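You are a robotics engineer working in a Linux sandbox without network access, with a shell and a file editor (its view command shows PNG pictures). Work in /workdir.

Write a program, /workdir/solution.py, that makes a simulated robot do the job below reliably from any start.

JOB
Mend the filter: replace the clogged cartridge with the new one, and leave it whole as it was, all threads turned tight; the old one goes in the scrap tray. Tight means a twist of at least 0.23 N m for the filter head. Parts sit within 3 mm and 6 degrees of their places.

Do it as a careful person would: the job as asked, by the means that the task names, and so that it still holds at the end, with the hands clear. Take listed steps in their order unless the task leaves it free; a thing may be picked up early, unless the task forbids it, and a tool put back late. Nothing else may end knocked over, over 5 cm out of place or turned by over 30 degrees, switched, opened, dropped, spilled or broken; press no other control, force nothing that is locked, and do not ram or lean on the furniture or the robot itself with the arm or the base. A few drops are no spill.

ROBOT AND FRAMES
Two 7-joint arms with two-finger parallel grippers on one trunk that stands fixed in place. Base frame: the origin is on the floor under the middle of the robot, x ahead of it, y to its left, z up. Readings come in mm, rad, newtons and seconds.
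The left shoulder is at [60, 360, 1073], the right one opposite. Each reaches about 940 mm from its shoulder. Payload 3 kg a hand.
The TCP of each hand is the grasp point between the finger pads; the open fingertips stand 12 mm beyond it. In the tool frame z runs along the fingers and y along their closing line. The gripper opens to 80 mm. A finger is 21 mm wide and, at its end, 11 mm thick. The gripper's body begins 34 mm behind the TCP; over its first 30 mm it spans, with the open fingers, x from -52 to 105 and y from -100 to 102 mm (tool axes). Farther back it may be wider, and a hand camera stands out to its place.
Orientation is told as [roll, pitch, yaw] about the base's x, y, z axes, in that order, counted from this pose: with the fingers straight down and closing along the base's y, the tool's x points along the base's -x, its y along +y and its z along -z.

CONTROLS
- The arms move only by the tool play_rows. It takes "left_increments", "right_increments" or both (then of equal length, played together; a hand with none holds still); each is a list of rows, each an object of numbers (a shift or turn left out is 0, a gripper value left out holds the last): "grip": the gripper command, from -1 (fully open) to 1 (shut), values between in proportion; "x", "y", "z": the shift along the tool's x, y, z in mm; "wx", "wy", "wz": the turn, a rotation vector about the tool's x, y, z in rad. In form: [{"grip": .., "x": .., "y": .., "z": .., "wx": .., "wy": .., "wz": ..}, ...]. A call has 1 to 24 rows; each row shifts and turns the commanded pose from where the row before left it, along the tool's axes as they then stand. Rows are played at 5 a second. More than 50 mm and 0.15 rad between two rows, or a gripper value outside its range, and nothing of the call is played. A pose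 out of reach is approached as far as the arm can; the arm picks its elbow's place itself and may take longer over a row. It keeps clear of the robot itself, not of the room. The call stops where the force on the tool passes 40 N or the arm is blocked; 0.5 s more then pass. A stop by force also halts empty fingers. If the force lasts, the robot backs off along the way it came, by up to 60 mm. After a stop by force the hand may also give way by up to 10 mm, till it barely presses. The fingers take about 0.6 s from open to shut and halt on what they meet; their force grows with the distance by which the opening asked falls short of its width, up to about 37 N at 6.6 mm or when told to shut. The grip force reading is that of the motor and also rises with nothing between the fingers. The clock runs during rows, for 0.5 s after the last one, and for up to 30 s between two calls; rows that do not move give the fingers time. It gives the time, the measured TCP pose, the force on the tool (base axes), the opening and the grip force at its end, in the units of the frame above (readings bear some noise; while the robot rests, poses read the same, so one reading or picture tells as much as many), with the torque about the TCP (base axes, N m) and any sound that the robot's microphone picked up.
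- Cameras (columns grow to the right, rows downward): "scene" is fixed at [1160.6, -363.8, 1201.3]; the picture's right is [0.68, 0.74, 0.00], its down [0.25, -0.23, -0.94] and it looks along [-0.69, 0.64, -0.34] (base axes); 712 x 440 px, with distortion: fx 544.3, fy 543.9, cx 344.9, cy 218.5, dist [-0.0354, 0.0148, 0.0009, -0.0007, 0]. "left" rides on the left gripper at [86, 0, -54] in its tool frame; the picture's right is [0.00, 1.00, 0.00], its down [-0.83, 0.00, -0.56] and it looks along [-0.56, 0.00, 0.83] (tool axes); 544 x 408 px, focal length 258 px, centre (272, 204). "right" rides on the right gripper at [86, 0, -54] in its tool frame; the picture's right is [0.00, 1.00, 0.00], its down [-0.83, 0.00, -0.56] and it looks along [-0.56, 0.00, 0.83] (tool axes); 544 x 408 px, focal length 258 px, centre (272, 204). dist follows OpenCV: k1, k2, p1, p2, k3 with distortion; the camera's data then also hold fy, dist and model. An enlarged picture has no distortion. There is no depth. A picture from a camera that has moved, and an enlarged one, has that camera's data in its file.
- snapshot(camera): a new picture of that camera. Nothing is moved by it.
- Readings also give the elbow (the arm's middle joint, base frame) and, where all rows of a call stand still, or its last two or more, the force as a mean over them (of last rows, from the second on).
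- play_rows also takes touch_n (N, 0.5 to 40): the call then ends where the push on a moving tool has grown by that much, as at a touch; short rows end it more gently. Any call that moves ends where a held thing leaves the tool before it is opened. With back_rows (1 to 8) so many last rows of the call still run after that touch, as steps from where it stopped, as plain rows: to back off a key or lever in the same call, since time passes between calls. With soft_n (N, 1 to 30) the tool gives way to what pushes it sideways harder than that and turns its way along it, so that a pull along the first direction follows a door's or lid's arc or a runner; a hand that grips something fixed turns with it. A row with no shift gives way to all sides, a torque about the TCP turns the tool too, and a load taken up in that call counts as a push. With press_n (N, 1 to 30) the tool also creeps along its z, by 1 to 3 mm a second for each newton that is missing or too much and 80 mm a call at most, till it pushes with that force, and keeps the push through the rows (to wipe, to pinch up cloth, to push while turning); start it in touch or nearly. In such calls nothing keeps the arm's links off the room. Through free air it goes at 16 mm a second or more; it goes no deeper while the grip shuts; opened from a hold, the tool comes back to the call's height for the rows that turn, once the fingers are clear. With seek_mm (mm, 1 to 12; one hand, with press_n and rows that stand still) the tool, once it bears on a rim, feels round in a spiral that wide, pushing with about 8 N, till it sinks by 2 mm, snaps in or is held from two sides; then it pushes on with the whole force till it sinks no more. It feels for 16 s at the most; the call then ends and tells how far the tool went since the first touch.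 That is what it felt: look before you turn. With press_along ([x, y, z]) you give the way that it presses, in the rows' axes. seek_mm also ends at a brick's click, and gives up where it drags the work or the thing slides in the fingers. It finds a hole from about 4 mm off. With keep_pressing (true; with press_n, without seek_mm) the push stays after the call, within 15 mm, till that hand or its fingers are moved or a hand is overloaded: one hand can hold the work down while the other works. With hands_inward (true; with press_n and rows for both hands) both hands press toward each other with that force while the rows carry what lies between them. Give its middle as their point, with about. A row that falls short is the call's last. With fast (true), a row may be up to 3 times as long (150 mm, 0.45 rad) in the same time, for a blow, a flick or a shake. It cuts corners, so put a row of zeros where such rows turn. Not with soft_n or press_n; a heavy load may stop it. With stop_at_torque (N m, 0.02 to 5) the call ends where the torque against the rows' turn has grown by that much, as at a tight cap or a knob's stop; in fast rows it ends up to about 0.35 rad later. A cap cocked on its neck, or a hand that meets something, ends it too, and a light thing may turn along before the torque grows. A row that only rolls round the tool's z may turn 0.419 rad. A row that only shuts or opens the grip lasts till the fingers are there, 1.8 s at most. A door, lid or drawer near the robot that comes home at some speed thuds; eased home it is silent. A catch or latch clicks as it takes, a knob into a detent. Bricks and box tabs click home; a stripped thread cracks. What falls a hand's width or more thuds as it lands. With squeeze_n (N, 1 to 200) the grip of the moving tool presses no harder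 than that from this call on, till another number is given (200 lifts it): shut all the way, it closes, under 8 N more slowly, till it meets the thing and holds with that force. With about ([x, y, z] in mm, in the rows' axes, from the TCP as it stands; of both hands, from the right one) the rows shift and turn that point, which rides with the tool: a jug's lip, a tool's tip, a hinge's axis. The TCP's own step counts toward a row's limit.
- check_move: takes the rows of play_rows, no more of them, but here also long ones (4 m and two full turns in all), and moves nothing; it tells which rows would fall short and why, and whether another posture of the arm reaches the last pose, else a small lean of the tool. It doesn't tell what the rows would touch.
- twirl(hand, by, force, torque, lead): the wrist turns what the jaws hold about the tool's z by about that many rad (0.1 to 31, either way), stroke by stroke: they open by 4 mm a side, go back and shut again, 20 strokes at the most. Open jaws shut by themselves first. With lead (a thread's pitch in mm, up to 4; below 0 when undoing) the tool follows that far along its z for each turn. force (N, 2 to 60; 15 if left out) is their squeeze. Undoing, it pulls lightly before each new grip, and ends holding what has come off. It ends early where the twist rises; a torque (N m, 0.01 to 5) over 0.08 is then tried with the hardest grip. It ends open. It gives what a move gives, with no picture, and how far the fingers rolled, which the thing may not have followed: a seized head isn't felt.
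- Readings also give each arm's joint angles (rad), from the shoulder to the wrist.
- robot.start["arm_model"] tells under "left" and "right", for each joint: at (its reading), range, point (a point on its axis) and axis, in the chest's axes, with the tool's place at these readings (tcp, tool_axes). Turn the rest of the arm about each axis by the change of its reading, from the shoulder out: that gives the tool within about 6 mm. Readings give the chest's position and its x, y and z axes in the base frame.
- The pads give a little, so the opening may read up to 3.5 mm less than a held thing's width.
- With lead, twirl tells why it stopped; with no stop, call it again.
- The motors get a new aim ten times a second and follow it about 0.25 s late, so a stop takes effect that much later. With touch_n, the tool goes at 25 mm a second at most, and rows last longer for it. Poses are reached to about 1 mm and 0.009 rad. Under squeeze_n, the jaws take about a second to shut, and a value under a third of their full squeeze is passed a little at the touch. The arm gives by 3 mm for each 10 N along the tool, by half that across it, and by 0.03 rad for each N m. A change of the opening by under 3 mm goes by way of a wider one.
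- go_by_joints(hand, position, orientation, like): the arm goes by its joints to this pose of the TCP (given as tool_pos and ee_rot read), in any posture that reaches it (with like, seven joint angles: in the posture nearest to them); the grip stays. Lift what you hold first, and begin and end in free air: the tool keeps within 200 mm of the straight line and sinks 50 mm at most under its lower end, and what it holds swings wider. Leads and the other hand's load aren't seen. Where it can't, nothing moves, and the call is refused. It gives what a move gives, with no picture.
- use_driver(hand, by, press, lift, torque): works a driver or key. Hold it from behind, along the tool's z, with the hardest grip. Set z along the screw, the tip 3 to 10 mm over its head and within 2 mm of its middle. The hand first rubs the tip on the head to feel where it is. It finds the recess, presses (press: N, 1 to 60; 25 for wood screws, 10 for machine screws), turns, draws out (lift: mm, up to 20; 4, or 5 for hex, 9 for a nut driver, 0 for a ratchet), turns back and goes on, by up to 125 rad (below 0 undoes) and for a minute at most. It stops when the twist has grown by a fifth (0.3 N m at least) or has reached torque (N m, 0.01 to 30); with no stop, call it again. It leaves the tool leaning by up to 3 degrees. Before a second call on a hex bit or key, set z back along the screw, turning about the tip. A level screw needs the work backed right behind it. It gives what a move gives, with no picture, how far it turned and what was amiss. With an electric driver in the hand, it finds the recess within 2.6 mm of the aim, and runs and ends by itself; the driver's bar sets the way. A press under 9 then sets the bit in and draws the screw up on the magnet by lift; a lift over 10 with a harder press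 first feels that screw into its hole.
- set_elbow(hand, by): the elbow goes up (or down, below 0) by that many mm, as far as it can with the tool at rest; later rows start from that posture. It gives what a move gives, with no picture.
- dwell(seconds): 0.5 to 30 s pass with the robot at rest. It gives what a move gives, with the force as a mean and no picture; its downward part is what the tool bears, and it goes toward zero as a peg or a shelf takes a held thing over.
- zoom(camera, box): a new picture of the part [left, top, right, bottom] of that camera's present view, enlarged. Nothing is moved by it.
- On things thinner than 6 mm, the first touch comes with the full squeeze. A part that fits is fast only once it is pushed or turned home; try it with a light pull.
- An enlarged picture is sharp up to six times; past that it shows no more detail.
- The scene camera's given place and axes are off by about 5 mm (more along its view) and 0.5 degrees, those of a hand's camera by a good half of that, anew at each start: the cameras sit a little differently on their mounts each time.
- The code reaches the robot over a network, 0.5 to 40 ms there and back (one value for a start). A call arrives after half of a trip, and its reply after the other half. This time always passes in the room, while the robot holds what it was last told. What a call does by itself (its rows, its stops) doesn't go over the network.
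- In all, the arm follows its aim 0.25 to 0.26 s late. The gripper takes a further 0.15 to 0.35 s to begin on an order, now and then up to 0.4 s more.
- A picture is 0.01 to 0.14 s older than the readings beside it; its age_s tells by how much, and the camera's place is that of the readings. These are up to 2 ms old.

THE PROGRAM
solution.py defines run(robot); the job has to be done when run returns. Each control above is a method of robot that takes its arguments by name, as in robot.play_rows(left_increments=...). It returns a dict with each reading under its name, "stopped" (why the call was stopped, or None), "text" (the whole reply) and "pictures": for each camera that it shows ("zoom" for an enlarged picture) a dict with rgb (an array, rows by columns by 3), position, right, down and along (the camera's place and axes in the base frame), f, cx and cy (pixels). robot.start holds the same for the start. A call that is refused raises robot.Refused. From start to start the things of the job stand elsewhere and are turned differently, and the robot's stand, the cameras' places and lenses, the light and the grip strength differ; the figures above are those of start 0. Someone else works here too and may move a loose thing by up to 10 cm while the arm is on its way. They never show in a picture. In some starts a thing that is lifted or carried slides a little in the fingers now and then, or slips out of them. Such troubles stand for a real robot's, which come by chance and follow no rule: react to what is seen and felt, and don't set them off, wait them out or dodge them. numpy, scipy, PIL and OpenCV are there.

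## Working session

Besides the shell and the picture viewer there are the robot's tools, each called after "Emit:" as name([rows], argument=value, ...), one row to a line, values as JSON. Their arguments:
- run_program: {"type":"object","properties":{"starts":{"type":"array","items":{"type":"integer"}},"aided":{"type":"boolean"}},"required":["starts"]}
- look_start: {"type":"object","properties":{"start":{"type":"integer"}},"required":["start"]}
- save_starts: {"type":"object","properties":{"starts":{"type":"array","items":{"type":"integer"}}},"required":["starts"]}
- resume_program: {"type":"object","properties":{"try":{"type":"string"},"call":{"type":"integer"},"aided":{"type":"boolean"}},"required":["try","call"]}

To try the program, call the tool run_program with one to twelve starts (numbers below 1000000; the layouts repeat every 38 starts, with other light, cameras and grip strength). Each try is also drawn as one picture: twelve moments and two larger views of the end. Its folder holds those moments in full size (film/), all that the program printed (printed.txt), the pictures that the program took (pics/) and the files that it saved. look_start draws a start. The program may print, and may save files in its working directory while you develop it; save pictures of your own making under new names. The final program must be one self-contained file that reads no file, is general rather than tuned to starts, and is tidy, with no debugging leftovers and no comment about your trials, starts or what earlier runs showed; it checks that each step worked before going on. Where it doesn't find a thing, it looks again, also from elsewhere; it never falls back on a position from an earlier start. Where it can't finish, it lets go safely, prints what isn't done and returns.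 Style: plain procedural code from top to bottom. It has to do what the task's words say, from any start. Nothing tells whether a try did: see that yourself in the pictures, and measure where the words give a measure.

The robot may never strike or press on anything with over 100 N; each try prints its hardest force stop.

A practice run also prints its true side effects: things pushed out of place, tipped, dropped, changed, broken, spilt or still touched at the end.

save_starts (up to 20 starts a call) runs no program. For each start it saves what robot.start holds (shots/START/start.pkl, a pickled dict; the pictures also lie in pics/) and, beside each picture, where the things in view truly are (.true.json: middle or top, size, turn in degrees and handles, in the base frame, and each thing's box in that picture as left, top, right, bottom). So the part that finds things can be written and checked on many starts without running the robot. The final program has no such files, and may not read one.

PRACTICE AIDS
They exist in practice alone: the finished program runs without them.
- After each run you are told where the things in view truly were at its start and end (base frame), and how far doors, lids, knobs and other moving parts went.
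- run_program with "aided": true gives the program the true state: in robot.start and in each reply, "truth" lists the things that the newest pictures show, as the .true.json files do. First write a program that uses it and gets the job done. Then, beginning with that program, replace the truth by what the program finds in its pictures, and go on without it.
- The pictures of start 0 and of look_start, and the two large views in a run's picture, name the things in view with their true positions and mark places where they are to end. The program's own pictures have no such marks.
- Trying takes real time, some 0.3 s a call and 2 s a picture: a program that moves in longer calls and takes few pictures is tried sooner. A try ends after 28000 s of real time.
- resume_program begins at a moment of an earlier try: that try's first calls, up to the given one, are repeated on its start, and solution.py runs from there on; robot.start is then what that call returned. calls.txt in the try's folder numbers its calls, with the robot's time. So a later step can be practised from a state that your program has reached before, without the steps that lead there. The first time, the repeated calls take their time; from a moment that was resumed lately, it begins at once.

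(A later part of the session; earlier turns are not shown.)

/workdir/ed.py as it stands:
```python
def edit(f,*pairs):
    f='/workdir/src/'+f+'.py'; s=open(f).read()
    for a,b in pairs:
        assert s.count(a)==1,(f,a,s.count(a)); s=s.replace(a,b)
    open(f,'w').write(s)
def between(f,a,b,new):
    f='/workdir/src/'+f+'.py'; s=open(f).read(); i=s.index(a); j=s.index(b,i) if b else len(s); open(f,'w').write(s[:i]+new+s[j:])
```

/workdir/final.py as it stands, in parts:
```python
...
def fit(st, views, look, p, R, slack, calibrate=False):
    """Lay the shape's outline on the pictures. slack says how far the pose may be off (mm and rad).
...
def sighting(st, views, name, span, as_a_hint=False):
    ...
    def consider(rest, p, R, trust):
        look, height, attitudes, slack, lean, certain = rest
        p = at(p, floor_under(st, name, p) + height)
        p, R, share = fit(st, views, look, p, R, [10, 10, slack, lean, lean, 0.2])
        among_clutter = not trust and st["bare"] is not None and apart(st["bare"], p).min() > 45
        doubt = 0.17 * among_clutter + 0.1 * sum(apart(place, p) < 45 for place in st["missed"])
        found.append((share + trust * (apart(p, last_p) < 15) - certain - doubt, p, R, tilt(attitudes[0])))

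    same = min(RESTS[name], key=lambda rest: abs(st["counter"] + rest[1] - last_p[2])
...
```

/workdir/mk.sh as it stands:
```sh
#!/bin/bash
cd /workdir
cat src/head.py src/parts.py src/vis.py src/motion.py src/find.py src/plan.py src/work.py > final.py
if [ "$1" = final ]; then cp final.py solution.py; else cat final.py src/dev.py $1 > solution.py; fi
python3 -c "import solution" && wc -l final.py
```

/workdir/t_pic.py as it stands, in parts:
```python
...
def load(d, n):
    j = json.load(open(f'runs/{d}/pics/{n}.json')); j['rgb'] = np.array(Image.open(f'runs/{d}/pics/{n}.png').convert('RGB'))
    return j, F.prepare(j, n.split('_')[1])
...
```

```bash
cd /workdir && cp -r src src_bak7 && python3 -c "
import pickle,numpy as np
R=pickle.load(open('pair_rows.pkl','rb'))
T=[r for r in R if r[4]]; Fa=[r for r in R if not r[4]]
print(len(T),len(Fa))
print('true low',sorted([(r[8],r[6],r[2],r[3],r[5],r[0]) for r in T])[:14])
print('true low joint',sorted([(r[6],r[8],r[2],r[3],r[5],r[0]) for r in T])[:14])
print('false hi',sorted([(r[8],r[6],r[2],r[3],r[5],r[9],r[0]) for r in Fa])[-14:])
"
python3 - <<'E'
from ed import *
edit('find',('''        p, R, share = fit(st, views, look, p, R, [10, 10, slack, lean, lean, 0.2])
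        among''','''        p, R, share = fit(st, views, look, p, R, [10, 10, slack, lean, lean, 0.2])
        if len(views) > 1 and share > 0.4:
            # Views disagree by a few mm, so each may shift the outline a little for itself.
            share = np.mean([fit(st, [view], look, p, R, [1, 1, 1e-3, 1e-3, 1e-3, 1e-3])[2] for view in views])
        among'''))
E
./mk.sh; awk 'length>120' final.py | head; python3 -m pyflakes final.py 2>&1 | head
```

```text
152 106
true low [(np.float64(-0.25), np.float64(-0.32), 'filter', 2, np.False_, '036_start146'), (np.float64(-0.16), np.float64(-0.16), 'head', 2, np.False_, '034_start119'), (np.float64(-0.15), np.float64(-0.22), 'new', 0, np.False_, '041_start168'), (np.float64(-0.12), np.float64(-0.14), 'head', 2, np.False_, '034_start119'), (np.float64(-0.12), np.float64(-0.14), 'head', 2, np.False_, '034_start119'), (np.float64(-0.11), np.float64(-0.11), 'new', 0, np.False_, '041_start168'), (np.float64(-0.09), np.float64(-0.07), 'new', 0, np.False_, '041_start168'), (np.float64(-0.07), np.float64(-0.16), 'head', 2, np.False_, '034_start119'), (np.float64(-0.06), np.float64(-0.06), 'head', 2, np.False_, '033_start80'), (np.float64(-0.03), np.float64(-0.04), 'head', 0, np.False_, '042_start184'), (np.float64(-0.01), np.float64(-0.04), 'head', 2, np.False_, '032_start64'), (np.float64(-0.01), np.float64(-0.02), 'head', 2, np.False_, '033_start80'), (np.float64(-0.01), np.float64(-0.02), 'head', 2, np.False_, '033_start80'), (np.float64(-0.01), np.float64(0.03), 'new', 2, np.False_, '040_start137')]
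true low joint [(np.float64(-0.32), np.float64(-0.25), 'filter', 2, np.False_, '036_start146'), (np.float64(-0.22), np.float64(-0.15), 'new', 0, np.False_, '041_start168'), (np.float64(-0.16), np.float64(-0.16), 'head', 2, np.False_, '034_start119'), (np.float64(-0.16), np.float64(-0.07), 'head', 2, np.False_, '034_start119'), (np.float64(-0.14), np.float64(-0.12), 'head', 2, np.False_, '034_start119'), (np.float64(-0.14), np.float64(-0.12), 'head', 2, np.False_, '034_start119'), (np.float64(-0.11), np.float64(-0.11), 'new', 0, np.False_, '041_start168'), (np.float64(-0.07), np.float64(-0.09), 'new', 0, np.False_, '041_start168'), (np.float64(-0.07), np.float64(0.17), 'head', 0, np.False_, '046_start209'), (np.float64(-0.06), np.float64(-0.06), 'head', 2, np.False_, '033_start80'), (np.float64(-0.06), np.float64(0.17), 'head', 0, np.False_, '046_start209'), (np.float64(-0.06), np.float64(0.17), 'head', 0, np.False_, '046_start209'), (np.float64(-0.04), np.float64(-0.03), 'head', 0, np.False_, '042_start184'), (np.float64(-0.04), np.float64(-0.01), 'head', 2, np.False_, '032_start64')]
false hi [(np.float64(-0.08), np.float64(-0.15), 'head', 3, np.False_, 34, '033_start88'), (np.float64(-0.08), np.float64(-0.09), 'new', 2, False, 445, '044_start191'), (np.float64(-0.07), np.float64(-0.08), 'head', 2, np.False_, 33, '032_start64'), (np.float64(-0.07), np.float64(-0.07), 'head', 2, np.False_, 59, '032_start64'), (np.float64(-0.05), np.float64(-0.05), 'filter', 1, np.False_, 87, '033_start112'), (np.float64(-0.05), np.float64(-0.05), 'filter', 1, np.False_, 93, '037_start155'), (np.float64(-0.05), np.float64(-0.05), 'filter', 1, np.False_, 94, '046_start207'), (np.float64(-0.05), np.float64(-0.05), 'filter', 1, np.False_, 106, '033_start112'), (np.float64(-0.05), np.float64(-0.05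), 'filter', 1, np.False_, 110, '037_start155'), (np.float64(-0.05), np.float64(-0.05), 'filter', 1, np.False_, 114, '046_start200'), (np.float64(-0.05), np.float64(-0.05), 'head', 2, np.False_, 54, '032_start64'), (np.float64(-0.04), np.float64(-0.01), 'filter', 1, np.False_, 33, '037_start149'), (np.float64(0.04), np.float64(0.05), 'filter', 1, np.False_, 42, '031_start59'), (np.float64(0.04), np.float64(0.05), 'filter', 1, np.False_, 345, '044_start60')]
1517 final.py
python3.13: No module named pyflakes
```

Emit:
run_program(starts=[209,211,212,213,214,215,216,217,218,219,220,221], aided=true)

```text
start 209: the program ran to its end; ended at 767 s after 392 calls; force stops 0; side effects: none; picture: runs/047_start209/film.png
truly, at the start (base frame, mm): filter bowl middle [750.0, 257.0, 819.0], turned -72.0 degrees; new cartridge middle [663.0, 303.0, 830.0], turned 3.0 degrees; filter head middle [750.0, 257.0, 879.0], turned -72.0 degrees; tray top [710.0, -15.0, 784.0], turned 0.0 degrees; scrap tray middle [710.0, -15.0, 792.0], turned 0.0 degrees; lid middle [930.0, 450.0, 828.0], turned -90.0 degrees
truly, at the end (base frame, mm): filter bowl middle [750.0, 257.0, 819.0], turned -72.0 degrees; filter head middle [750.0, 257.0, 879.0], turned -72.0 degrees; clogged cartridge middle [707.0, -17.0, 834.0], turned -74.0 degrees; tray top [710.0, -15.0, 784.0], turned 0.0 degrees
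truly, parts that move: right upper drawer slides from 0 (shut) to 410 (open) mm: 0 at the start, 0 to 0 on the way, 0 at the end; counter cupboard door turns from 0 (shut) to 105 (open) degrees: 0 at the start, 0 to 0 on the way, 0 at the end
Trouble: a part slipped out of the fingers

start 211: the program ran to its end; ended at 651 s after 338 calls; force stops 0; side effects: none; picture: runs/047_start211/film.png
truly, at the start (base frame, mm): filter bowl middle [709.0, -8.0, 819.0], turned -13.0 degrees; new cartridge middle [595.0, 68.0, 830.0], turned 24.0 degrees; filter head middle [709.0, -8.0, 879.0], turned -13.0 degrees; tray top [610.0, -165.0, 784.0], turned 0.0 degrees; scrap tray middle [610.0, -165.0, 792.0], turned 0.0 degrees; lid middle [830.0, 300.0, 828.0], turned -90.0 degrees; body butter jar middle [830.0, 300.0, 805.0], turned -90.0 degrees
truly, at the end (base frame, mm): filter bowl middle [709.0, -9.0, 819.0], turned -14.0 degrees; new cartridge middle [709.0, -8.0, 835.0], turned 24.0 degrees; filter head middle [709.0, -9.0, 879.0], turned -13.0 degrees; clogged cartridge middle [608.0, -166.0, 834.0], turned -23.0 degrees; tray top [610.0, -165.0, 784.0], turned 0.0 degrees; scrap tray middle [610.0, -165.0, 792.0], turned 0.0 degrees
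truly, parts that move: counter cupboard door turns from 0 (shut) to 105 (open) degrees: 0 at the start, 0 to 0 on the way, 0 at the end; right upper drawer slides from 0 (shut) to 410 (open) mm: 0 at the start, 0 to 0 on the way, 0 at the end

start 212: the program ran to its end; ended at 748 s after 395 calls; force stops 0; side effects: none; picture: runs/047_start212/film.png
truly, at the start (base frame, mm): filter bowl middle [712.0, 133.0, 819.0], turned -91.0 degrees; new cartridge middle [886.0, 141.0, 830.0], turned -40.0 degrees; filter head middle [712.0, 133.0, 879.0], turned -91.0 degrees; tray top [807.0, -61.0, 784.0], turned -95.0 degrees; scrap tray middle [807.0, -61.0, 792.0], turned -95.0 degrees; lid middle [980.0, 300.0, 828.0], turned -90.0 degrees; body butter jar middle [980.0, 300.0, 805.0], turned -90.0 degrees
truly, at the end (base frame, mm): filter bowl middle [712.0, 133.0, 819.0], turned -91.0 degrees; filter head middle [712.0, 133.0, 879.0], turned -91.0 degrees; clogged cartridge middle [806.0, -62.0, 834.0], turned -90.0 degrees; tray top [807.0, -61.0, 784.0], turned -95.0 degrees
truly, parts that move: right upper drawer slides from 0 (shut) to 410 (open) mm: 0 at the start, 0 to 0 on the way, 0 at the end; counter cupboard door turns from 0 (shut) to 105 (open) degrees: 0 at the start, 0 to 0 on the way, 0 at the end
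Trouble: a part slipped out of the fingers

start 213: the program ran to its end; ended at 683 s after 339 calls; force stops 0; side effects: none; picture: runs/047_start213/film.png
truly, at the start (base frame, mm): filter bowl middle [671.0, 260.0, 819.0], turned -88.0 degrees; new cartridge middle [811.0, 108.0, 830.0], turned 114.0 degrees; filter head middle [671.0, 260.0, 879.0], turned -88.0 degrees; tray top [682.0, 53.0, 784.0], turned -148.0 degrees; scrap tray middle [682.0, 53.0, 792.0], turned -148.0 degrees
truly, at the end (base frame, mm): filter bowl middle [670.0, 261.0, 819.0], turned -90.0 degrees; filter head middle [670.0, 261.0, 879.0], turned -89.0 degrees; clogged cartridge middle [682.0, 51.0, 834.0], turned -92.0 degrees; tray top [682.0, 53.0, 784.0], turned -148.0 degrees
truly, parts that move: right upper drawer slides from 0 (shut) to 410 (open) mm: 0 at the start, 0 to 0 on the way, 0 at the end; counter cupboard door turns from 0 (shut) to 105 (open) degrees: 0 at the start, 0 to 0 on the way, 0 at the end

start 214: the program ran to its end; ended at 966 s after 516 calls; force stops 0; side effects: none; picture: runs/047_start214/film.png
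truly, at the start (base frame, mm): filter bowl middle [703.0, 142.0, 819.0], turned -107.0 degrees; new cartridge middle [547.0, 39.0, 830.0], turned 36.0 degrees; filter head middle [703.0, 142.0, 879.0], turned -107.0 degrees; tray top [677.0, -22.0, 784.0], turned -140.0 degrees; scrap tray middle [677.0, -22.0, 792.0], turned -140.0 degrees
truly, at the end (base frame, mm): filter bowl middle [704.0, 144.0, 819.0], turned -109.0 degrees; filter head middle [704.0, 144.0, 879.0], turned -108.0 degrees; clogged cartridge middle [679.0, -21.0, 834.0], turned -13.0 degrees; tray top [677.0, -22.0, 784.0], turned -140.0 degrees
truly, parts that move: right upper drawer slides from 0 (shut) to 410 (open) mm: 0 at the start, 0 to 0 on the way, 0 at the end; counter cupboard door turns from 0 (shut) to 105 (open) degrees: 0 at the start, 0 to 0 on the way, 0 at the end; right lower drawer slides from 0 (shut) to 410 (open) mm: 0 at the start, 0 to 0 on the way, 0 at the end
Trouble: a part slipped out of the fingers
Trouble: stopped in row 3 (left hand): the arm was blocked (arm near the other arm); the commanded pose is now the measured one
Trouble: a part slipped out of the fingers

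start 215: the program ran to its end; ended at 745 s after 396 calls; force stops 0; side effects: none; picture: runs/047_start215/film.png
truly, at the start (base frame, mm): filter bowl middle [819.0, 208.0, 819.0], turned -52.0 degrees; new cartridge middle [719.0, 121.0, 830.0], turned 3.0 degrees; filter head middle [819.0, 208.0, 879.0], turned -52.0 degrees; tray top [766.0, -8.0, 784.0], turned -22.0 degrees; scrap tray middle [766.0, -8.0, 792.0], turned -22.0 degrees
truly, at the end (base frame, mm): filter bowl middle [820.0, 209.0, 819.0], turned -55.0 degrees; filter head middle [820.0, 209.0, 879.0], turned -52.0 degrees; clogged cartridge middle [765.0, -7.0, 834.0], turned 0.0 degrees; tray top [766.0, -8.0, 784.0], turned -22.0 degrees
truly, parts that move: right upper drawer slides from 0 (shut) to 410 (open) mm: 0 at the start, 0 to 0 on the way, 0 at the end; counter cupboard door turns from 0 (shut) to 105 (open) degrees: 0 at the start, 0 to 0 on the way, 0 at the end

start 216: the program ran to its end; ended at 730 s after 385 calls; force stops 0; side effects: none; picture: runs/047_start216/film.png
truly, at the start (base frame, mm): filter bowl middle [771.0, 93.0, 819.0], turned -64.0 degrees; new cartridge middle [671.0, 78.0, 830.0], turned 23.0 degrees; filter head middle [771.0, 93.0, 879.0], turned -64.0 degrees; tray top [765.0, -29.0, 784.0], turned 11.0 degrees
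truly, at the end (base frame, mm): filter bowl middle [772.0, 93.0, 819.0], turned -64.0 degrees; filter head middle [772.0, 93.0, 879.0], turned -63.0 degrees; clogged cartridge middle [763.0, -30.0, 834.0], turned -67.0 degrees; tray top [765.0, -29.0, 784.0], turned 11.0 degrees
truly, parts that move: right upper drawer slides from 0 (shut) to 410 (open) mm: 0 at the start, 0 to 0 on the way, 0 at the end; counter cupboard door turns from 0 (shut) to 105 (open) degrees: 0 at the start, 0 to 0 on the way, 0 at the end
Trouble: a part slipped out of the fingers

start 217: the program ran to its end; ended at 754 s after 404 calls; force stops 0; side effects: none; picture: runs/047_start217/film.png
truly, at the start (base frame, mm): filter bowl middle [755.0, 102.0, 819.0], turned -96.0 degrees; new cartridge middle [762.0, 191.0, 830.0], turned 40.0 degrees; filter head middle [755.0, 102.0, 879.0], turned -96.0 degrees; tray top [710.0, -15.0, 784.0], turned 0.0 degrees; scrap tray middle [710.0, -15.0, 792.0], turned 0.0 degrees
truly, at the end (base frame, mm): filter bowl middle [756.0, 101.0, 819.0], turned -95.0 degrees; new cartridge middle [755.0, 101.0, 835.0], turned 39.0 degrees; filter head middle [756.0, 101.0, 879.0], turned -96.0 degrees; clogged cartridge middle [709.0, -14.0, 834.0], turned -97.0 degrees; tray top [710.0, -15.0, 784.0], turned 0.0 degrees
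truly, parts that move: counter cupboard door turns from 0 (shut) to 105 (open) degrees: 0 at the start, 0 to 0 on the way, 0 at the end; right upper drawer slides from 0 (shut) to 410 (open) mm: 0 at the start, 0 to 0 on the way, 0 at the end
Trouble: a part slipped out of the fingers
Trouble: a part slipped out of the fingers

start 218: the program ran to its end; ended at 684 s after 349 calls; force stops 0; side effects: none; picture: runs/047_start218/film.png
truly, at the start (base frame, mm): filter bowl middle [785.0, 93.0, 819.0], turned -110.0 degrees; new cartridge middle [679.0, 135.0, 830.0], turned 87.0 degrees; filter head middle [785.0, 93.0, 879.0], turned -110.0 degrees; tray top [710.0, -65.0, 784.0], turned 0.0 degrees; scrap tray middle [710.0, -65.0, 792.0], turned 0.0 degrees
truly, at the end (base frame, mm): filter bowl middle [786.0, 93.0, 819.0], turned -112.0 degrees; filter head middle [786.0, 93.0, 879.0], turned -110.0 degrees; clogged cartridge middle [707.0, -68.0, 834.0], turned -110.0 degrees; tray top [710.0, -65.0, 784.0], turned 0.0 degrees
truly, parts that move: counter cupboard door turns from 0 (shut) to 105 (open) degrees: 0 at the start, 0 to 0 on the way, 0 at the end; right upper drawer slides from 0 (shut) to 410 (open) mm: 0 at the start, 0 to 0 on the way, 0 at the end

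start 219: the program ran to its end; ended at 820 s after 462 calls; force stops 0; side effects: none; picture: runs/047_start219/film.png
truly, at the start (base frame, mm): filter bowl middle [646.0, -1.0, 819.0], turned -65.0 degrees; new cartridge middle [557.0, 76.0, 830.0], turned 167.0 degrees; filter head middle [646.0, -1.0, 879.0], turned -65.0 degrees; tray top [630.0, -148.0, 784.0], turned -158.0 degrees; scrap tray middle [630.0, -148.0, 792.0], turned -158.0 degrees; lid middle [830.0, 250.0, 828.0], turned -90.0 degrees
truly, at the end (base frame, mm): filter bowl middle [647.0, -1.0, 819.0], turned 113.0 degrees; filter head middle [647.0, -1.0, 879.0], turned 116.0 degrees; clogged cartridge middle [629.0, -149.0, 834.0], turned -71.0 degrees; tray top [630.0, -148.0, 784.0], turned -158.0 degrees
truly, parts that move: right upper drawer slides from 0 (shut) to 410 (open) mm: 0 at the start, 0 to 0 on the way, 0 at the end; counter cupboard door turns from 0 (shut) to 105 (open) degrees: 0 at the start, 0 to 0 on the way, 0 at the end
Trouble: a part slipped out of the fingers
Trouble: a part slipped out of the fingers

start 220: the program ran to its end; ended at 686 s after 355 calls; force stops 0; side effects: none; picture: runs/047_start220/film.png
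truly, at the start (base frame, mm): filter bowl middle [761.0, 127.0, 819.0], turned -69.0 degrees; new cartridge middle [733.0, 237.0, 830.0], turned -102.0 degrees; filter head middle [761.0, 127.0, 879.0], turned -69.0 degrees; tray top [760.0, -65.0, 784.0], turned 0.0 degrees; scrap tray middle [760.0, -65.0, 792.0], turned 0.0 degrees; lid middle [980.0, 400.0, 828.0], turned -90.0 degrees
truly, at the end (base frame, mm): filter bowl middle [761.0, 127.0, 819.0], turned -70.0 degrees; filter head middle [761.0, 127.0, 879.0], turned -69.0 degrees; clogged cartridge middle [758.0, -65.0, 834.0], turned -68.0 degrees; tray top [760.0, -65.0, 784.0], turned 0.0 degrees
truly, parts that move: counter cupboard door turns from 0 (shut) to 105 (open) degrees: 0 at the start, 0 to 0 on the way, 0 at the end; right upper drawer slides from 0 (shut) to 410 (open) mm: 0 at the start, 0 to 0 on the way, 0 at the end

start 221: the program ran to its end; ended at 798 s after 436 calls; force stops 0; side effects: none; picture: runs/047_start221/film.png
truly, at the start (base frame, mm): filter bowl middle [692.0, 124.0, 819.0], turned -137.0 degrees; new cartridge middle [638.0, 30.0, 830.0], turned -39.0 degrees; filter head middle [692.0, 124.0, 879.0], turned -137.0 degrees; tray top [660.0, -115.0, 784.0], turned 0.0 degrees; scrap tray middle [660.0, -115.0, 792.0], turned 0.0 degrees; lid middle [880.0, 350.0, 828.0], turned -90.0 degrees
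truly, at the end (base frame, mm): filter bowl middle [690.0, 121.0, 819.0], turned -139.0 degrees; new cartridge middle [689.0, 121.0, 835.0], turned -37.0 degrees; filter head middle [690.0, 121.0, 879.0], turned -139.0 degrees; clogged cartridge middle [662.0, -119.0, 834.0], turned -138.0 degrees; tray top [660.0, -115.0, 784.0], turned 0.0 degrees
truly, parts that move: right upper drawer slides from 0 (shut) to 410 (open) mm: 0 at the start, 0 to 0 on the way, 0 at the end; counter cupboard door turns from 0 (shut) to 105 (open) degrees: 0 at the start, 0 to 0 on the way, 0 at the end
Trouble: a part slipped out of the fingers
```

```bash
cd /workdir && tail -32 runs/047_start221/out.txt | cut -c1-220; echo; grep -n -B12 -A14 "near the other" runs/047_start214/out.txt | cut -c1-220 | head -80
```

```text
 531.1   seek l [584.   97.9 910.7] yaw -2.48 lean 0.00 w 24.2 turned -4.2
 669.2   STOP stopped in row 13 (left hand): the torque grew by the amount asked; the commanded pose is now the measured one
 669.2   twist -1.55 True T -0.26 turned 13.5 z 901.2 
 684.0   nip_up True T 0.40 turned -1.0 
 684.0  tighten_thread True elbows 463 torque 0.40 z 901.1 turned -1.0 
 684.0  release l [583.  100.7 903.4] yaw -2.42 lean 0.00 w 24.3 ['head [584.2 101.8 901.1]']
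 694.5  shift filter back_home
 708.4   locate #[52] filter [584.1 100.8 901. ] err [ 1.  -1.2 -0. ] dyaw -0.9 tilt 0/0 [0.8] 
 718.3   seize filter l [583.8 100.2 904.2] yaw 0.73 lean 0.01 w 24.3 dz 0.9 
 718.3   route to [691.9 122.9 903.3] n 9 z [17, 17, 17] 
 722.2   slide #55 filter [691.4 123.9 918.4] err [-0.   2.3  1.4] dyaw 2.1 tilt 2/1 True True [-0.4  1.3 -0.6] [ 0.3 -1.9 -2.7] SLID
 725.6   release l [692.7 122.1 904.9] yaw 0.70 lean 0.03 w 24.3 ['filter [692.6 123.7 903.2]']
 730.2   locate #[56] filter [690.8 117.5 901. ] err [-0.2 -0.6 -0. ] dyaw -0.1 tilt 0/0 [0.83] 
 730.2  shift filter back_home
 732.9   locate #[57] filter [691.  117.6 901. ] err [-0.  -0.4 -0. ] dyaw -0.1 tilt 0/0 [0.82] 
 744.0   seize filter l [691.  117.8 903.9] yaw 0.70 lean 0.00 w 24.2 dz 0.6 
 744.0   route to [692.4 123.4 903.3] n 2 z [17] 
 746.2   slide #60 filter [690.1 124.  918.8] err [-0.2  1.3  0.8] dyaw 2.7 tilt 2/0 True True [-0.2  1.4 -0.8] [ 0.4 -1.9 -3.3] SLID
 750.8   release l [692.4 121.8 904.4] yaw 0.68 lean 0.03 w 24.2 ['filter [691.6 122.9 902.9]']
 755.1   locate #[61] filter [689.7 119.4 901. ] err [ 0.7 -0.6 -0. ] dyaw -0.1 tilt 0/0 [0.82] 
 755.1  shift filter back_home
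 757.7   locate #[62] filter [689.4 119.3 901. ] err [ 0.4 -0.7 -0. ] dyaw -0.3 tilt 0/0 [0.81] 
 771.2   seize filter l [689.1 119.  903.3] yaw 0.68 lean 0.00 w 24.3 dz 0.0 
 771.2   route to [692.  123.  903.3] n 2 z [17] 
 773.4   slide #65 filter [691.4 124.1 919.4] err [-0.1  0.4  0.4] dyaw 1.6 tilt 2/0 True True [-0.2  1.1 -0.5] [ 0.1 -1.7 -2.2] SLID
 776.8   release l [692.8 121.7 904.1] yaw 0.71 lean 0.03 w 24.3 ['filter [692.6 122.9 902.3]']
 781.0   locate #[66] filter [690.4 119.7 901. ] err [ 0.4 -1.3 -0. ] dyaw -1.0 tilt 0/0 [0.81] 
 781.0  look_over 
 787.4   locate #[67] tray [ 659.  -115.1  792.5] err [-1.  -0.1  0.5] dyaw 0.3 tilt 0/0 [0.93] 
 788.7   locate #[68] old [ 661.  -118.6  834. ] err [-1.   0.4 -0. ] tilt 0/0 [0.97] 
 794.8   locate #[69] filter [692.4 119.8 901. ] err [ 2.4 -1.2  0. ] dyaw 0.0 tilt 0/0 [0.73] 
 798.1  END cpu 61 pics 70 bowl [690.0, 121.0, 819.0] y-139.0 t0 | new [689.0, 121.0, 835.0] y-37.0 t0 | head [690.0, 121.0, 879.0] y-139.0 t0 | tray [660.0, -115.0, 792.0] y0.0 t0 | old [662.0, -119.0, 834.0] y-138.0 t0

65- 498.6   seize head l [677.3 120.  838.2] yaw -0.37 lean 0.00 w 24.0 dz 0.2 
66- 498.6   route to [533.1 168.9 911. ] n 13 z [-48, -56, 19, 46, 46] 
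67- 507.5   slide #49 head [531.6 171.1 955.7] err [ 0.5  0.2 -0.3] dyaw 0.2 tilt 0/0 True True [-0.2 -0.  -0.3] [-0.3  0.3  0. ] 
68- 507.5   locate #[49] bowl [532.2 169.8 818.7] err [ 0.2  0.8 -0.3] tilt 0/0 [0.42] 
69- 515.2   release l [534.3 169.4 910.9] yaw -0.43 lean 0.01 w 24.0 ['head [533.  170.  908.6]']
70- 519.5   locate #[50] head [534.1 169.9 908. ] err [ 0.9 -0.  -1. ] dyaw -0.2 tilt 1/0 [0.87] 
71- 519.5  clamp head
72- 534.2   locate #[51] head [532.9 169.9 909.1] err [-0.1 -0.1  0.1] dyaw -0.3 tilt 0/0 [0.91] 
73- 546.8   locate #[53] head [532.6 170.  908.2] err [-0.1 -0.2 -0.8] dyaw -0.2 tilt 1/0 [0.89] 
74- 559.6  clamp l [529.9 169.6 823.6] yaw -0.00 lean 1.43 w 54.5 elbows 430 
75- 559.6  tighten_thread turned -2.7 z 908.5
76- 576.8   seek r [535.  169.1 911.1] yaw 2.73 lean 0.01 w 23.9 turned -2.3
77: 589.4   !! tighten_thread Trouble('stopped in row 3 (left hand): the arm was blocked (arm near the other arm); the commanded pose is now the measured one')
78- 589.4  AT r [538.4 166.1 923.3] yaw 0.02 lean 0.00 w 39.9 #54 bowl [533.0, 170.0, 819.0] y-22.0 t0 | new [532.0, 171.0, 835.0] y35.0 t0 | head [533.0, 170.0, 886.0] y-179.0 t0 | tray [677.0, -22.0, 792.0] y-140.0 t0 
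79- 589.4  let_go 
80- 599.5  look_over 
81- 610.9   locate #[56] head [533.1 170.3 907.6] err [-0.1  0.3  0.6] dyaw -0.5 tilt 0/0 [0.82] 
82- 616.8   locate #[57] tray [676.2 -22.2 792.2] err [-0.8 -0.2  0.2] dyaw 0.1 tilt 0/0 [0.91] 
83- 618.1   locate #[58] old [678.9 -20.7 833.7] err [-0.1  0.3 -0.3] tilt 0/0 [1.0] 
84- 618.1  clamp head
85- 634.1   locate #[59] head [532.8 170.  908.6] err [-0.2  0.   1.6] dyaw -0.2 tilt 0/0 [0.93] 
86- 643.6   locate #[61] head [532.8 169.5 908.9] err [-0.3  0.5  1.9] dyaw -0.1 tilt 0/0 [0.92] 
87- 653.0  clamp l [529.5 169.1 823.6] yaw 0.01 lean 1.43 w 54.4 elbows 439 
88- 653.0  undo_thread 
89- 674.8  undo_thread r [532.6 168.7 928. ] yaw -3.09 lean 0.00 w 24.1 turned 24 
90- 678.4  tighten_thread turned -3.2 z 916.3
91- 695.8   seek r [533.6 167.4 915. ] yaw 2.73 lean 0.01 w 24.1 turned -2.4
```

```bash
cd /workdir && grep -n -A45 "Slip" runs/047_start219/out.txt | cut -c1-200 | head -150
```

```text
49: 419.6   !! shift Slip('a part slipped out of the fingers')
50- 419.6  AT l [670.8  50.3 859.7] yaw -0.60 lean 0.00 w 0.0 #37 bowl [534.0, -38.0, 819.0] y-65.0 t0 | new [535.0, -38.0, 835.0] y168.0 t0 | head [671.0, 48.0, 814.0] y-35.0 t0 | tray [630.0, -148.0
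51- 419.6  let_go 
52- 425.2  look_over 
53- 426.3   locate #[39] head [670.7  48.3 835.7] err [-0.3  0.3 -0.3] dyaw 0.9 tilt 0/0 [0.92] 
54- 432.4   locate #[40] tray [ 627.8 -149.2  792.2] err [-2.2 -1.2  0.2] dyaw -0.1 tilt 0/0 [0.91] 
55- 434.3   locate #[41] new [534.3 -38.6 834.7] err [-0.7 -0.6 -0.3] tilt 0/0 [1.0] 
56- 435.5   locate #[42] bowl [533.9 -38.7 818.7] err [-0.1 -0.7 -0.3] tilt 0/0 [0.45] 
57- 437.4   locate #[43] old [ 628.3 -149.4  833.7] err [-0.7 -0.4 -0.3] tilt 0/0 [1.0] 
58- 437.4  shift head on_the_bowl
59- 447.1   locate #[44] head [671.1  47.9 835.7] err [ 0.  -0.1 -0.3] dyaw 0.5 tilt 0/0 [0.89] 
60- 460.4   seize head l [670.8  49.1 838.2] yaw -0.60 lean 0.00 w 24.1 dz 0.2 
61- 460.4   route to [533.6 -37.9 911. ] n 15 z [-55, -46, -46, 46, 46] [3s]
62- 468.6   slide #47 head [534.9 -39.1 953.8] err [-0.1 -0.1 -0.2] dyaw 0.0 tilt 0/0 True True [-0.5 -0.  -0.3] [-0.1 -0.5  0. ] 
63- 468.6   locate #[47] bowl [533.3 -37.5 818.7] err [-0.7  0.5 -0.3] tilt 0/0 [0.5] 
64- 475.1   release l [532.1 -36.9 910.9] yaw -1.17 lean 0.00 w 24.1 ['head [532.5 -37.7 908.6]']
65- 479.4   locate #[48] head [532.5 -38.8 907.5] err [-0.6 -0.6 -1.5] dyaw -0.2 tilt 1/0 [0.84] 
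66- 479.4  clamp head
67- 496.6   locate #[49] head [533.1 -38.1 908.6] err [ 0.1  0.  -0.4] dyaw 0.3 tilt 0/0 [0.75] 
68- 508.0   locate #[51] head [533.4 -37.7 908.6] err [ 0.4  0.4 -0.4] dyaw -0.5 tilt 0/0 [0.73] 
69- 520.6  clamp l [530.4 -37.7 823.1] yaw 0.00 lean 1.44 w 55.1 elbows 409 
70- 520.6  tighten_thread turned -3.6 z 908.6
71- 527.2   STOP stopped in row 2 (right hand): it sank and bears again, or is held from two sides; the commanded pose is now the measure
72- 527.2   seek r [529.1 -37.6 911.3] yaw 1.97 lean 0.01 w 24.3 turned -3.6
73- 664.0   STOP stopped in row 10 (right hand): the torque grew by the amount asked; the commanded pose is now the measured one
74- 664.0   twist -1.60 True T -0.20 turned 14.0 z 902.1 
75- 678.4   nip_up True T 0.42 turned -1.0 
76- 678.4  tighten_thread True elbows 394 torque 0.42 z 902.1 turned -1.0 
77- 678.4  release r [532.3 -37.7 904.3] yaw 2.01 lean 0.01 w 24.0 ['head [534.3 -41.9 902.1]']
78- 688.6  shift filter back_home
79- 702.9   locate #[52] filter [529.8 -38.2 900.7] err [-0.2 -0.1 -0.3] dyaw 0.7 tilt 0/0 [0.79] 
80- 714.5   seize filter r [529.4 -38.  903.6] yaw 2.04 lean 0.00 w 24.1 dz 0.6 
81- 714.5   route to [646.3  -1.2 903. ] n 10 z [17, 17, 17, 17] 
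82: 718.2   !! shift Slip('a part slipped out of the fingers')
83- 718.2  AT r [629.6  -7.3 923.8] yaw 2.03 lean 0.00 w 0.0 #55 bowl [638.0, 0.0, 831.0] y-63.0 t97 | new [652.0, 7.0, 830.0] y105.0 t97 | head [691.0, 27.0, 824.0] y-63.0 t97 | tray [630.0, -148.0, 
84- 718.2  let_go 
85- 722.8  look_over 
86- 726.1   locate #[57] tray [ 627.5 -149.2  792.2] err [-2.5 -1.2  0.2] dyaw -0.2 tilt 0/0 [0.87] 
87- 727.4   locate #[58] old [ 628.1 -149.7  833.7] err [-0.9 -0.7 -0.3] tilt 0/0 [1.0] 
88- 729.3   locate #[59] filter NOT FOUND [0.16] 
89- 732.9   locate #[59, 60] filter [705.2  21.2 805.9] err [ 0.6  0.3 -3.3] dyaw -3.0 tilt 90/90 [0.08, 0.16, 0.22, 0.15, 0.15, 0.22, 0.21, 0.79, 0.78, 0.81, 0.8, 0.78, 0.81, 0.79, 0.77, 0.8, 0.8, 0.
90- 732.9  shift filter out_of_the_way
91- 748.9   locate #[61] filter [704.6  21.7 808.3] err [ 0.8 -0.7 -1. ] dyaw 1.6 tilt 89/90 [0.96] 
92- 762.2   seize filter r [651.3 -10.3 814.3] yaw -2.59 lean 0.25 w 57.6 dz 2.4 
93- 762.2   route to [687.6  51.3 838.7] n 18 z [-3, 3, 10, 14, 17, 17] 
94- 768.2   slide #64 filter [693.   49.3 915.5] err [ 1.   0.2 -0.5] dyaw -2.5 tilt 0/1 True True [ 0.4 -0.3  0.8] [0.1 0.4 0.2] 
95- 773.8   release r [687.5  53.  839.3] yaw 2.95 lean 1.31 w 57.6 ['filter [694.1  52.1 901.3]']
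96- 777.8   locate #[65] filter [692.6  52.7 900.7] err [-0.4 -0.3 -0.3] dyaw 0.7 tilt 0/0 [0.84] 
97- 777.8  shift filter back_home
98- 785.3   locate #[66] filter [692.7  52.3 900.7] err [-0.3 -0.8 -0.3] dyaw 0.9 tilt 0/0 [0.76] 
99- 795.0   seize filter r [693.7  50.5 903.4] yaw 1.77 lean 0.00 w 24.0 dz 0.4 
100- 795.0   route to [645.6   0.2 903. ] n 22 z [17, 17, 17, 17, 17, 17, 17, 17] 
101- 802.1   slide #69 filter [647.6  -0.6 916.8] err [-0.4  0.4 -0.2] dyaw 0.1 tilt 0/0 True True [-0.5 -0.1  0.2] [ 0.1 -0.4  0.1] 
102- 805.5   release r [645.5   0.7 903.3] yaw -1.11 lean 0.00 w 24.0 ['filter [646.3  -1.  901. ]']
103- 809.6   locate #[70] filter [646.5  -1.7 900.7] err [-0.5 -0.7 -0.3] dyaw -0.1 tilt 0/0 [0.84] 
104- 809.6  look_over 
105- 813.0   locate #[71] tray [ 627.6 -148.8  792.2] err [-2.4 -0.8  0.2] dyaw -0.1 tilt 0/0 [0.93] 
106- 814.3   locate #[72] old [ 628.1 -149.7  833.7] err [-0.9 -0.7 -0.3] tilt 0/0 [1.0] 
107- 816.2   locate #[73] filter [646.3  -2.  900.7] err [-0.7 -1.  -0.3] dyaw -1.7 tilt 0/0 [0.76] 
108- 819.9  END cpu 68 pics 74 bowl [647.0, -1.0, 819.0] y113.0 t0 | new [652.0, 7.0, 830.0] y105.0 t97 | head [647.0, -1.0, 879.0] y116.0 t0 | tray [630.0, -148.0, 792.0] y-158.0 t0 | old [629.0, -14
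```

View /workdir/start0/pics/000_scene.png

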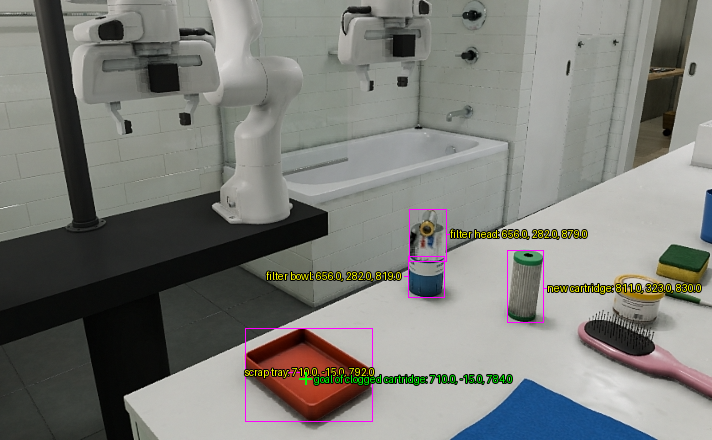

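```bash
cd /workdir && grep -H "SLID" runs/04[0-7]_*/out.txt runs/03[6-9]_*/out.txt | sed 's/runs\///; s/\/out.txt//' | sed -E 's/ +/ /g' | awk '{$2="";$3="";print}' | sed -E 's/\[[0-9. -]+\] err/err/' | cut -c1-170 | sort -k3,3 | head -120; grep -h "slide #" runs/04[0-7]_*/out.txt runs/03[6-9]_*/out.txt | wc -l
```

```text
036_start143:   #47 bowl err [ 0. -0.9 0.5] tilt 2/2 True True [-1.2 -0.4 2.5] [ 1.3 -0.4 0.4] SLID
037_start148:   #44 bowl err [-0.8 -0.3 -2.9] tilt 2/0 True True [-0.4 0.2 4.5] [-0.2 -1.6 -0.1] SLID
036_start143:1621.0   new err [-0.9 -1.2 0.4] tilt 3/0 True True [ 1.4 -0.4 -0.2] [0.5 2.5 0. ] SLID
040_start137:1330.0   new err [ 0.8 -0.2 0.3] tilt 1/0 True True [0.2 0.1 3.4] [-0.5 -0.5 0. ] SLID
040_start137:1398.5   new err [-0.3 1.2 -0.8] tilt 1/1 True True [1.1 0.5 3.2] [-0.7 0.4 -0. ] SLID
036_start142:   #53 filter err [-1. -2.6 0.8] dyaw -1.6 tilt 2/0 True True [-0.4 -0.5 -0.4] [-0.2 -1.4 1.2] SLID
036_start145:   #55 filter err [-1.8 -0.3 0.3] dyaw 1.8 tilt 3/0 True True [-0. 0.9 1.9] [-0.1 3. -2.4] SLID
036_start146:   #57 filter err [ 2.1 0.9 -0.2] dyaw -0.3 tilt 2/0 True True [ 2.2 -0.3 0.3] [ 1.4 -0.1 -0.3] SLID
037_start149:   #11 filter err [-0. -1.7 3.4] dyaw -3.4 tilt 2/0 True True [ 0.2 -1.8 -1.1] [ 0.5 -1.6 3.5] SLID
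037_start149:   #52 filter err [-3.3 1.3 -0.3] dyaw -1.5 tilt 6/0 True True [ 1.2 -1.1 2.7] [-0.2 5.9 1.1] SLID
042_start180:   #43 filter err [-1.3 -0.6 0.8] dyaw -2.4 tilt 1/1 True True [-0.2 -0.7 -0.6] [-0.1 -1.7 1.8] SLID
042_start180:   #48 filter err [-1.7 -0.7 1.9] dyaw -2.2 tilt 2/0 True True [ 0.2 -0.5 -1. ] [ 0.4 -1.9 1.7] SLID
042_start184:   #63 filter err [-1.4 -1.1 0.4] dyaw -1.9 tilt 1/0 True True [-0.3 -1.4 -0.9] [-0.4 -1.5 2.4] SLID
043_start187:   #11 filter err [ 1.7 -0.9 5. ] dyaw -0.9 tilt 5/0 <<<< True True [-0.9 -0.5 -2.1] [ 0.4 -5.2 0.9] SLID
043_start187:   #48 filter err [0.5 1.9 0.7] dyaw 2.5 tilt 3/0 True True [0. 1.9 1.1] [-0.1 2.5 -2.8] SLID
043_start196:   #43 filter err [-0.6 -0.9 1.1] dyaw -0.5 tilt 3/0 True True [-0.1 -0.1 1.3] [0.2 2.4 0.4] SLID
046_start209:   #69 filter err [-4.8 -3.5 3.7] dyaw 3.1 tilt 5/2 <<<< True True [ 1.5 0.6 -1.5] [ 4. -2.6 3. ] SLID
047_start221:   #55 filter err [-0. 2.3 1.4] dyaw 2.1 tilt 2/1 True True [-0.4 1.3 -0.6] [ 0.3 -1.9 -2.7] SLID
047_start221:   #60 filter err [-0.2 1.3 0.8] dyaw 2.7 tilt 2/0 True True [-0.2 1.4 -0.8] [ 0.4 -1.9 -3.3] SLID
047_start221:   #65 filter err [-0.1 0.4 0.4] dyaw 1.6 tilt 2/0 True True [-0.2 1.1 -0.5] [ 0.1 -1.7 -2.2] SLID
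036_start1008:   #35 head err [-1.5 1.2 0.6] dyaw -0.4 tilt 1/0 True True [ 2.1 0.5 -0.7] [ 0. 0.9 -0.3] SLID
036_start1011:   #22 head err [-1.4 0.4 -0.1] dyaw 0.5 tilt 1/2 True True [-0.7 0.5 2.3] [ 0.1 0.8 -0. ] SLID
036_start145:   #21 head err [-3.1 -2.7 -0.9] dyaw -0.0 tilt 2/5 <<<< True True [0.5 0.5 4.8] [ 0.3 1.7 -0.2] SLID
036_start146:   #35 head err [ 2.1 -1.5 2.7] dyaw 0.1 tilt 2/4 True True [ 1.8 -0.4 1.6] [ 0.5 -1.4 0.2] SLID
037_start150:   #46 head err [0.3 1.8 0.7] dyaw -0.7 tilt 0/5 True True [0.2 0. 3. ] [ 0. -0.1 0.2] SLID
037_start156:   #44 head err [0.3 3.4 0.6] dyaw -0.1 tilt 1/5 True True [ 0.4 -0.2 2.7] [ 0.3 1. -0.1] SLID
039_start133:   #35 head err [0.1 1.3 1. ] dyaw 0.1 tilt 0/0 True True [ 2. 0.2 -1.3] [0.2 0.6 0.2] SLID
039_start152:   #20 head err [-0.3 -1.5 -0.5] dyaw 0.1 tilt 1/4 True True [ 0.1 -0.4 2.2] [-0.1 0.7 0.3] SLID
040_start134:   #54 head err [-3. 0.9 -0.3] dyaw 0.0 tilt 0/8 True True [0.1 0. 3.6] [ 0.1 -0.2 0.1] SLID
040_start162:   #38 head err [ 1.2 -1.1 1. ] dyaw -4.3 tilt 2/0 True True [-0.1 -2. -1. ] [-0. -1.6 3.9] SLID
041_start166:   #20 head err [ 0.9 2.5 -0.5] dyaw -0.4 tilt 0/5 True True [ 0.6 -1.7 2.6] [ 0. 0.3 -0.1] SLID
042_start177:   #55 head err [0. 0.7 0.7] dyaw -0.8 tilt 1/0 True True [ 2.3 -0.5 -0.5] [-0.2 -0.8 0.5] SLID
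043_start188:   #20 head err [-0.3 -1.3 -0.9] dyaw -0.0 tilt 1/3 True True [-0.2 0. 2.7] [-0. 1.2 -0.3] SLID
043_start190:   #44 head err [1.6 0.4 1.1] dyaw -1.2 tilt 2/2 True True [ 0.1 -0.2 11. ] [ 0.4 -1.5 0.7] SLID
043_start191:   #53 head err [-4.2 -1. -0.8] dyaw 0.1 tilt 0/8 <<<< True True [ 0.5 -0.9 3.7] [-0.2 -0.2 -0.1] SLID
043_start197:   #20 head err [ 2. -2.2 0.2] dyaw 0.4 tilt 0/3 True True [-0. 1.2 3.7] [ 0.1 -0.1 0. ] SLID
043_start198:   #41 head err [0. 2.3 0.4] dyaw -1.1 tilt 1/7 True True [-0.6 -0.9 2.6] [-0.2 0.6 0.7] SLID
046_start200:   #29 head err [-0.5 0.8 -0.8] dyaw 0.3 tilt 0/2 True True [ 1.5 -0.3 2.8] [-0.1 -0. -0.3] SLID
046_start203:   #20 head err [-1.5 0.8 -0.7] dyaw 0.0 tilt 1/4 True True [-0.1 0.2 2.4] [ 0.1 1.3 -0.2] SLID
046_start203:   #37 head err [ 1.3 -1.6 -0.7] dyaw -0.1 tilt 1/5 True True [-0.3 -0.2 2.8] [-0.4 0.7 0.3] SLID
046_start205:   #29 head err [-1.7 1.1 1.1] dyaw 0.3 tilt 0/2 True True [0.7 0.3 2.5] [ 0.1 -0.2 -0.1] SLID
046_start206:   #20 head err [-1.2 -0.6 -0.6] dyaw -0.1 tilt 0/3 True True [ 0.4 -0. 2.5] [-0.1 0. -0.1] SLID
047_start211:   #20 head err [1.7 0. 0.3] dyaw -0.8 tilt 0/2 True True [-0.2 0.5 2.5] [-0.1 0. 0.3] SLID
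047_start212:   #35 head err [1.8 0.4 0.3] dyaw 0.2 tilt 0/8 True True [-0.9 -1.3 2.9] [-0. -0.1 -0.1] SLID
047_start215:   #25 head err [-0.3 2.8 -0.4] dyaw -1.6 tilt 0/1 True True [ 1. -2. 0.7] [0.1 0.1 0.9] SLID
047_start221:   #20 head err [ 2.1 -2.2 0.2] dyaw -1.2 tilt 1/7 True True [0.8 0.7 3.4] [0.6 0.5 1. ] SLID
036_start1011:   #42 new err [ 1.6 0.9 -3.7] tilt 1/0 <<<< True True [-0.1 0.8 3.4] [ 0.2 -0.5 0.1] SLID
037_start150:   #41 new err [ 0.4 0.2 -3.3] tilt 1/0 True True [ 0.3 -0.2 2.9] [ 0.3 0.5 -0. ] SLID
037_start152:   #32 new err [-0.3 -0.6 -0.8] tilt 1/0 True True [ 0.5 -0.8 5.6] [0.3 1.1 0.2] SLID
039_start128:   #30 new err [-1.3 -1.1 -1.8] tilt 3/0 True True [ 1.1 -1. 1.5] [-2.5 -1.2 0.6] SLID
039_start152:   #30 new err [ 0.4 -0.2 -0.4] tilt 1/1 True True [ 1.4 -0.2 2.3] [ 0.4 0.8 -0.1] SLID
039_start186:   #30 new err [ 0.4 0.3 -4.6] tilt 1/0 <<<< True True [ 0.2 -0.2 4.8] [ 0.1 -1.2 0.1] SLID
040_start137:   #85 new err [ 0.9 -0.7 -0.9] tilt 0/0 True True [-1. 0. 5.8] [-0.4 -0.3 -0. ] SLID
041_start137:   #30 new err [-1. 0.6 -1.7] tilt 2/0 True True [1.9 0.3 0.6] [ 1. -1.4 -0.2] SLID
041_start166:   #30 new err [-3.3 2.5 -2. ] tilt 3/0 <<<< True True [3.2 1. 3.6] [ 0.6 -3. 0. ] SLID
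041_start167:   #30 new err [-1.5 -0.6 0.1] tilt 1/0 True True [-0.5 -0.7 18.3] [0.8 2. 0.1] SLID
041_start175:   #30 new err [-1.8 -1.5 -2.4] tilt 1/0 True True [ 1.2 -1.9 1.5] [-1.4 -0.4 0.3] SLID
042_start177:   #50 new err [-0.6 -0.5 -0.7] tilt 3/1 True True [1.6 0.2 0.2] [0.3 3.2 0. ] SLID
042_start179:   #40 new err [-2.6 0.4 1. ] tilt 1/1 True True [ 1.9 0.1 15.9] [-0.2 1.3 -0. ] SLID
043_start189:   #30 new err [ 1.1 -0.6 -4.9] tilt 2/0 <<<< True True [-0.8 -0.4 5.4] [-1.4 -0.8 0.5] SLID
046_start207:   #39 new err [-0.5 0. -0.8] tilt 2/0 True True [ 0.5 -0.4 5.9] [-0.1 1.3 0.1] SLID
047_start211:   #30 new err [-1.1 -1.5 1.4] tilt 0/1 True True [ 1.6 -0.8 15.6] [0.6 0.5 0.2] SLID
047_start215:   #35 new err [-1.4 -1.3 0.7] tilt 3/0 True True [ 2.2 0.1 -0.6] [-0.1 2.7 -0. ] SLID
036_start141:   #25 old err [ 0.7 -0.3 -0.1] tilt 4/0 True True [-0.3 -0.6 0.4] [1.4 4.4 0.6] SLID
036_start145:   #26 old err [-2.8 -1.2 0.6] tilt 1/0 True True [ 2.1 0.2 -0. ] [ 0.2 1.2 -0. ] SLID
037_start143:   #25 old err [-1.7 -0.9 0.3] tilt 3/0 True True [ 1.4 0. -0. ] [-0.1 2.6 -0.2] SLID
037_start147:   #25 old err [ 1.2 -0.1 -0.8] tilt 10/11 True True [-6.8 1.3 -1.5] [-2.1 -8.5 -0.5] SLID
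037_start152:   #26 old err [-1. -1. 0.7] tilt 3/0 True True [ 1.5 -0.5 -1. ] [ 1. 2.6 -0.9] SLID
037_start153:   #44 old err [ 0.1 -0.8 -0.7] tilt 2/0 True True [ 0.7 -0.4 3.3] [-0.1 2.7 0.1] SLID
038_start147:   #25 old err [ 1.3 -0.5 0.1] tilt 10/12 True True [-8. 0.9 -1.6] [-2.4 -9.6 0.2] SLID
040_start134:   #44 old err [ 0.4 0.7 -0.6] tilt 4/0 True True [-0.8 0.2 0.5] [-0.3 3.9 0.2] SLID
042_start179:   #25 old err [-1.6 -1.4 0.2] tilt 3/0 True True [ 0.7 -0.4 -0.1] [0.1 3.3 0.1] SLID
042_start184:   #25 old err [-1. 0.6 -0. ] tilt 2/0 True True [1.6 0. 5.2] [0. 1.6 0.2] SLID
043_start191:   #43 old err [-1.7 -0.3 -0.8] tilt 3/0 True True [ 0.9 0. -0. ] [-0.2 3.1 0.1] SLID
046_start205:   #44 old err [-0.6 -1. -0.2] tilt 3/0 True True [ 0.5 -0.5 7.2] [ 0.9 2.5 -0.1] SLID
046_start208:   #36 old err [-2.2 0.1 0.4] tilt 85/86 True True [3. 0. 2.7] [ 1.5 4.5 -0.1] SLID
047_start214:   #39 old err [-0.6 0.1 0.4] tilt 2/0 True True [0.3 0.4 5.1] [-0.4 2. -0.2] SLID
047_start221:   #35 old err [ 1.6 0.8 -0.7] tilt 4/1 True True [-0. 1.2 0.5] [-1.4 4.3 -0. ] SLID
786
```

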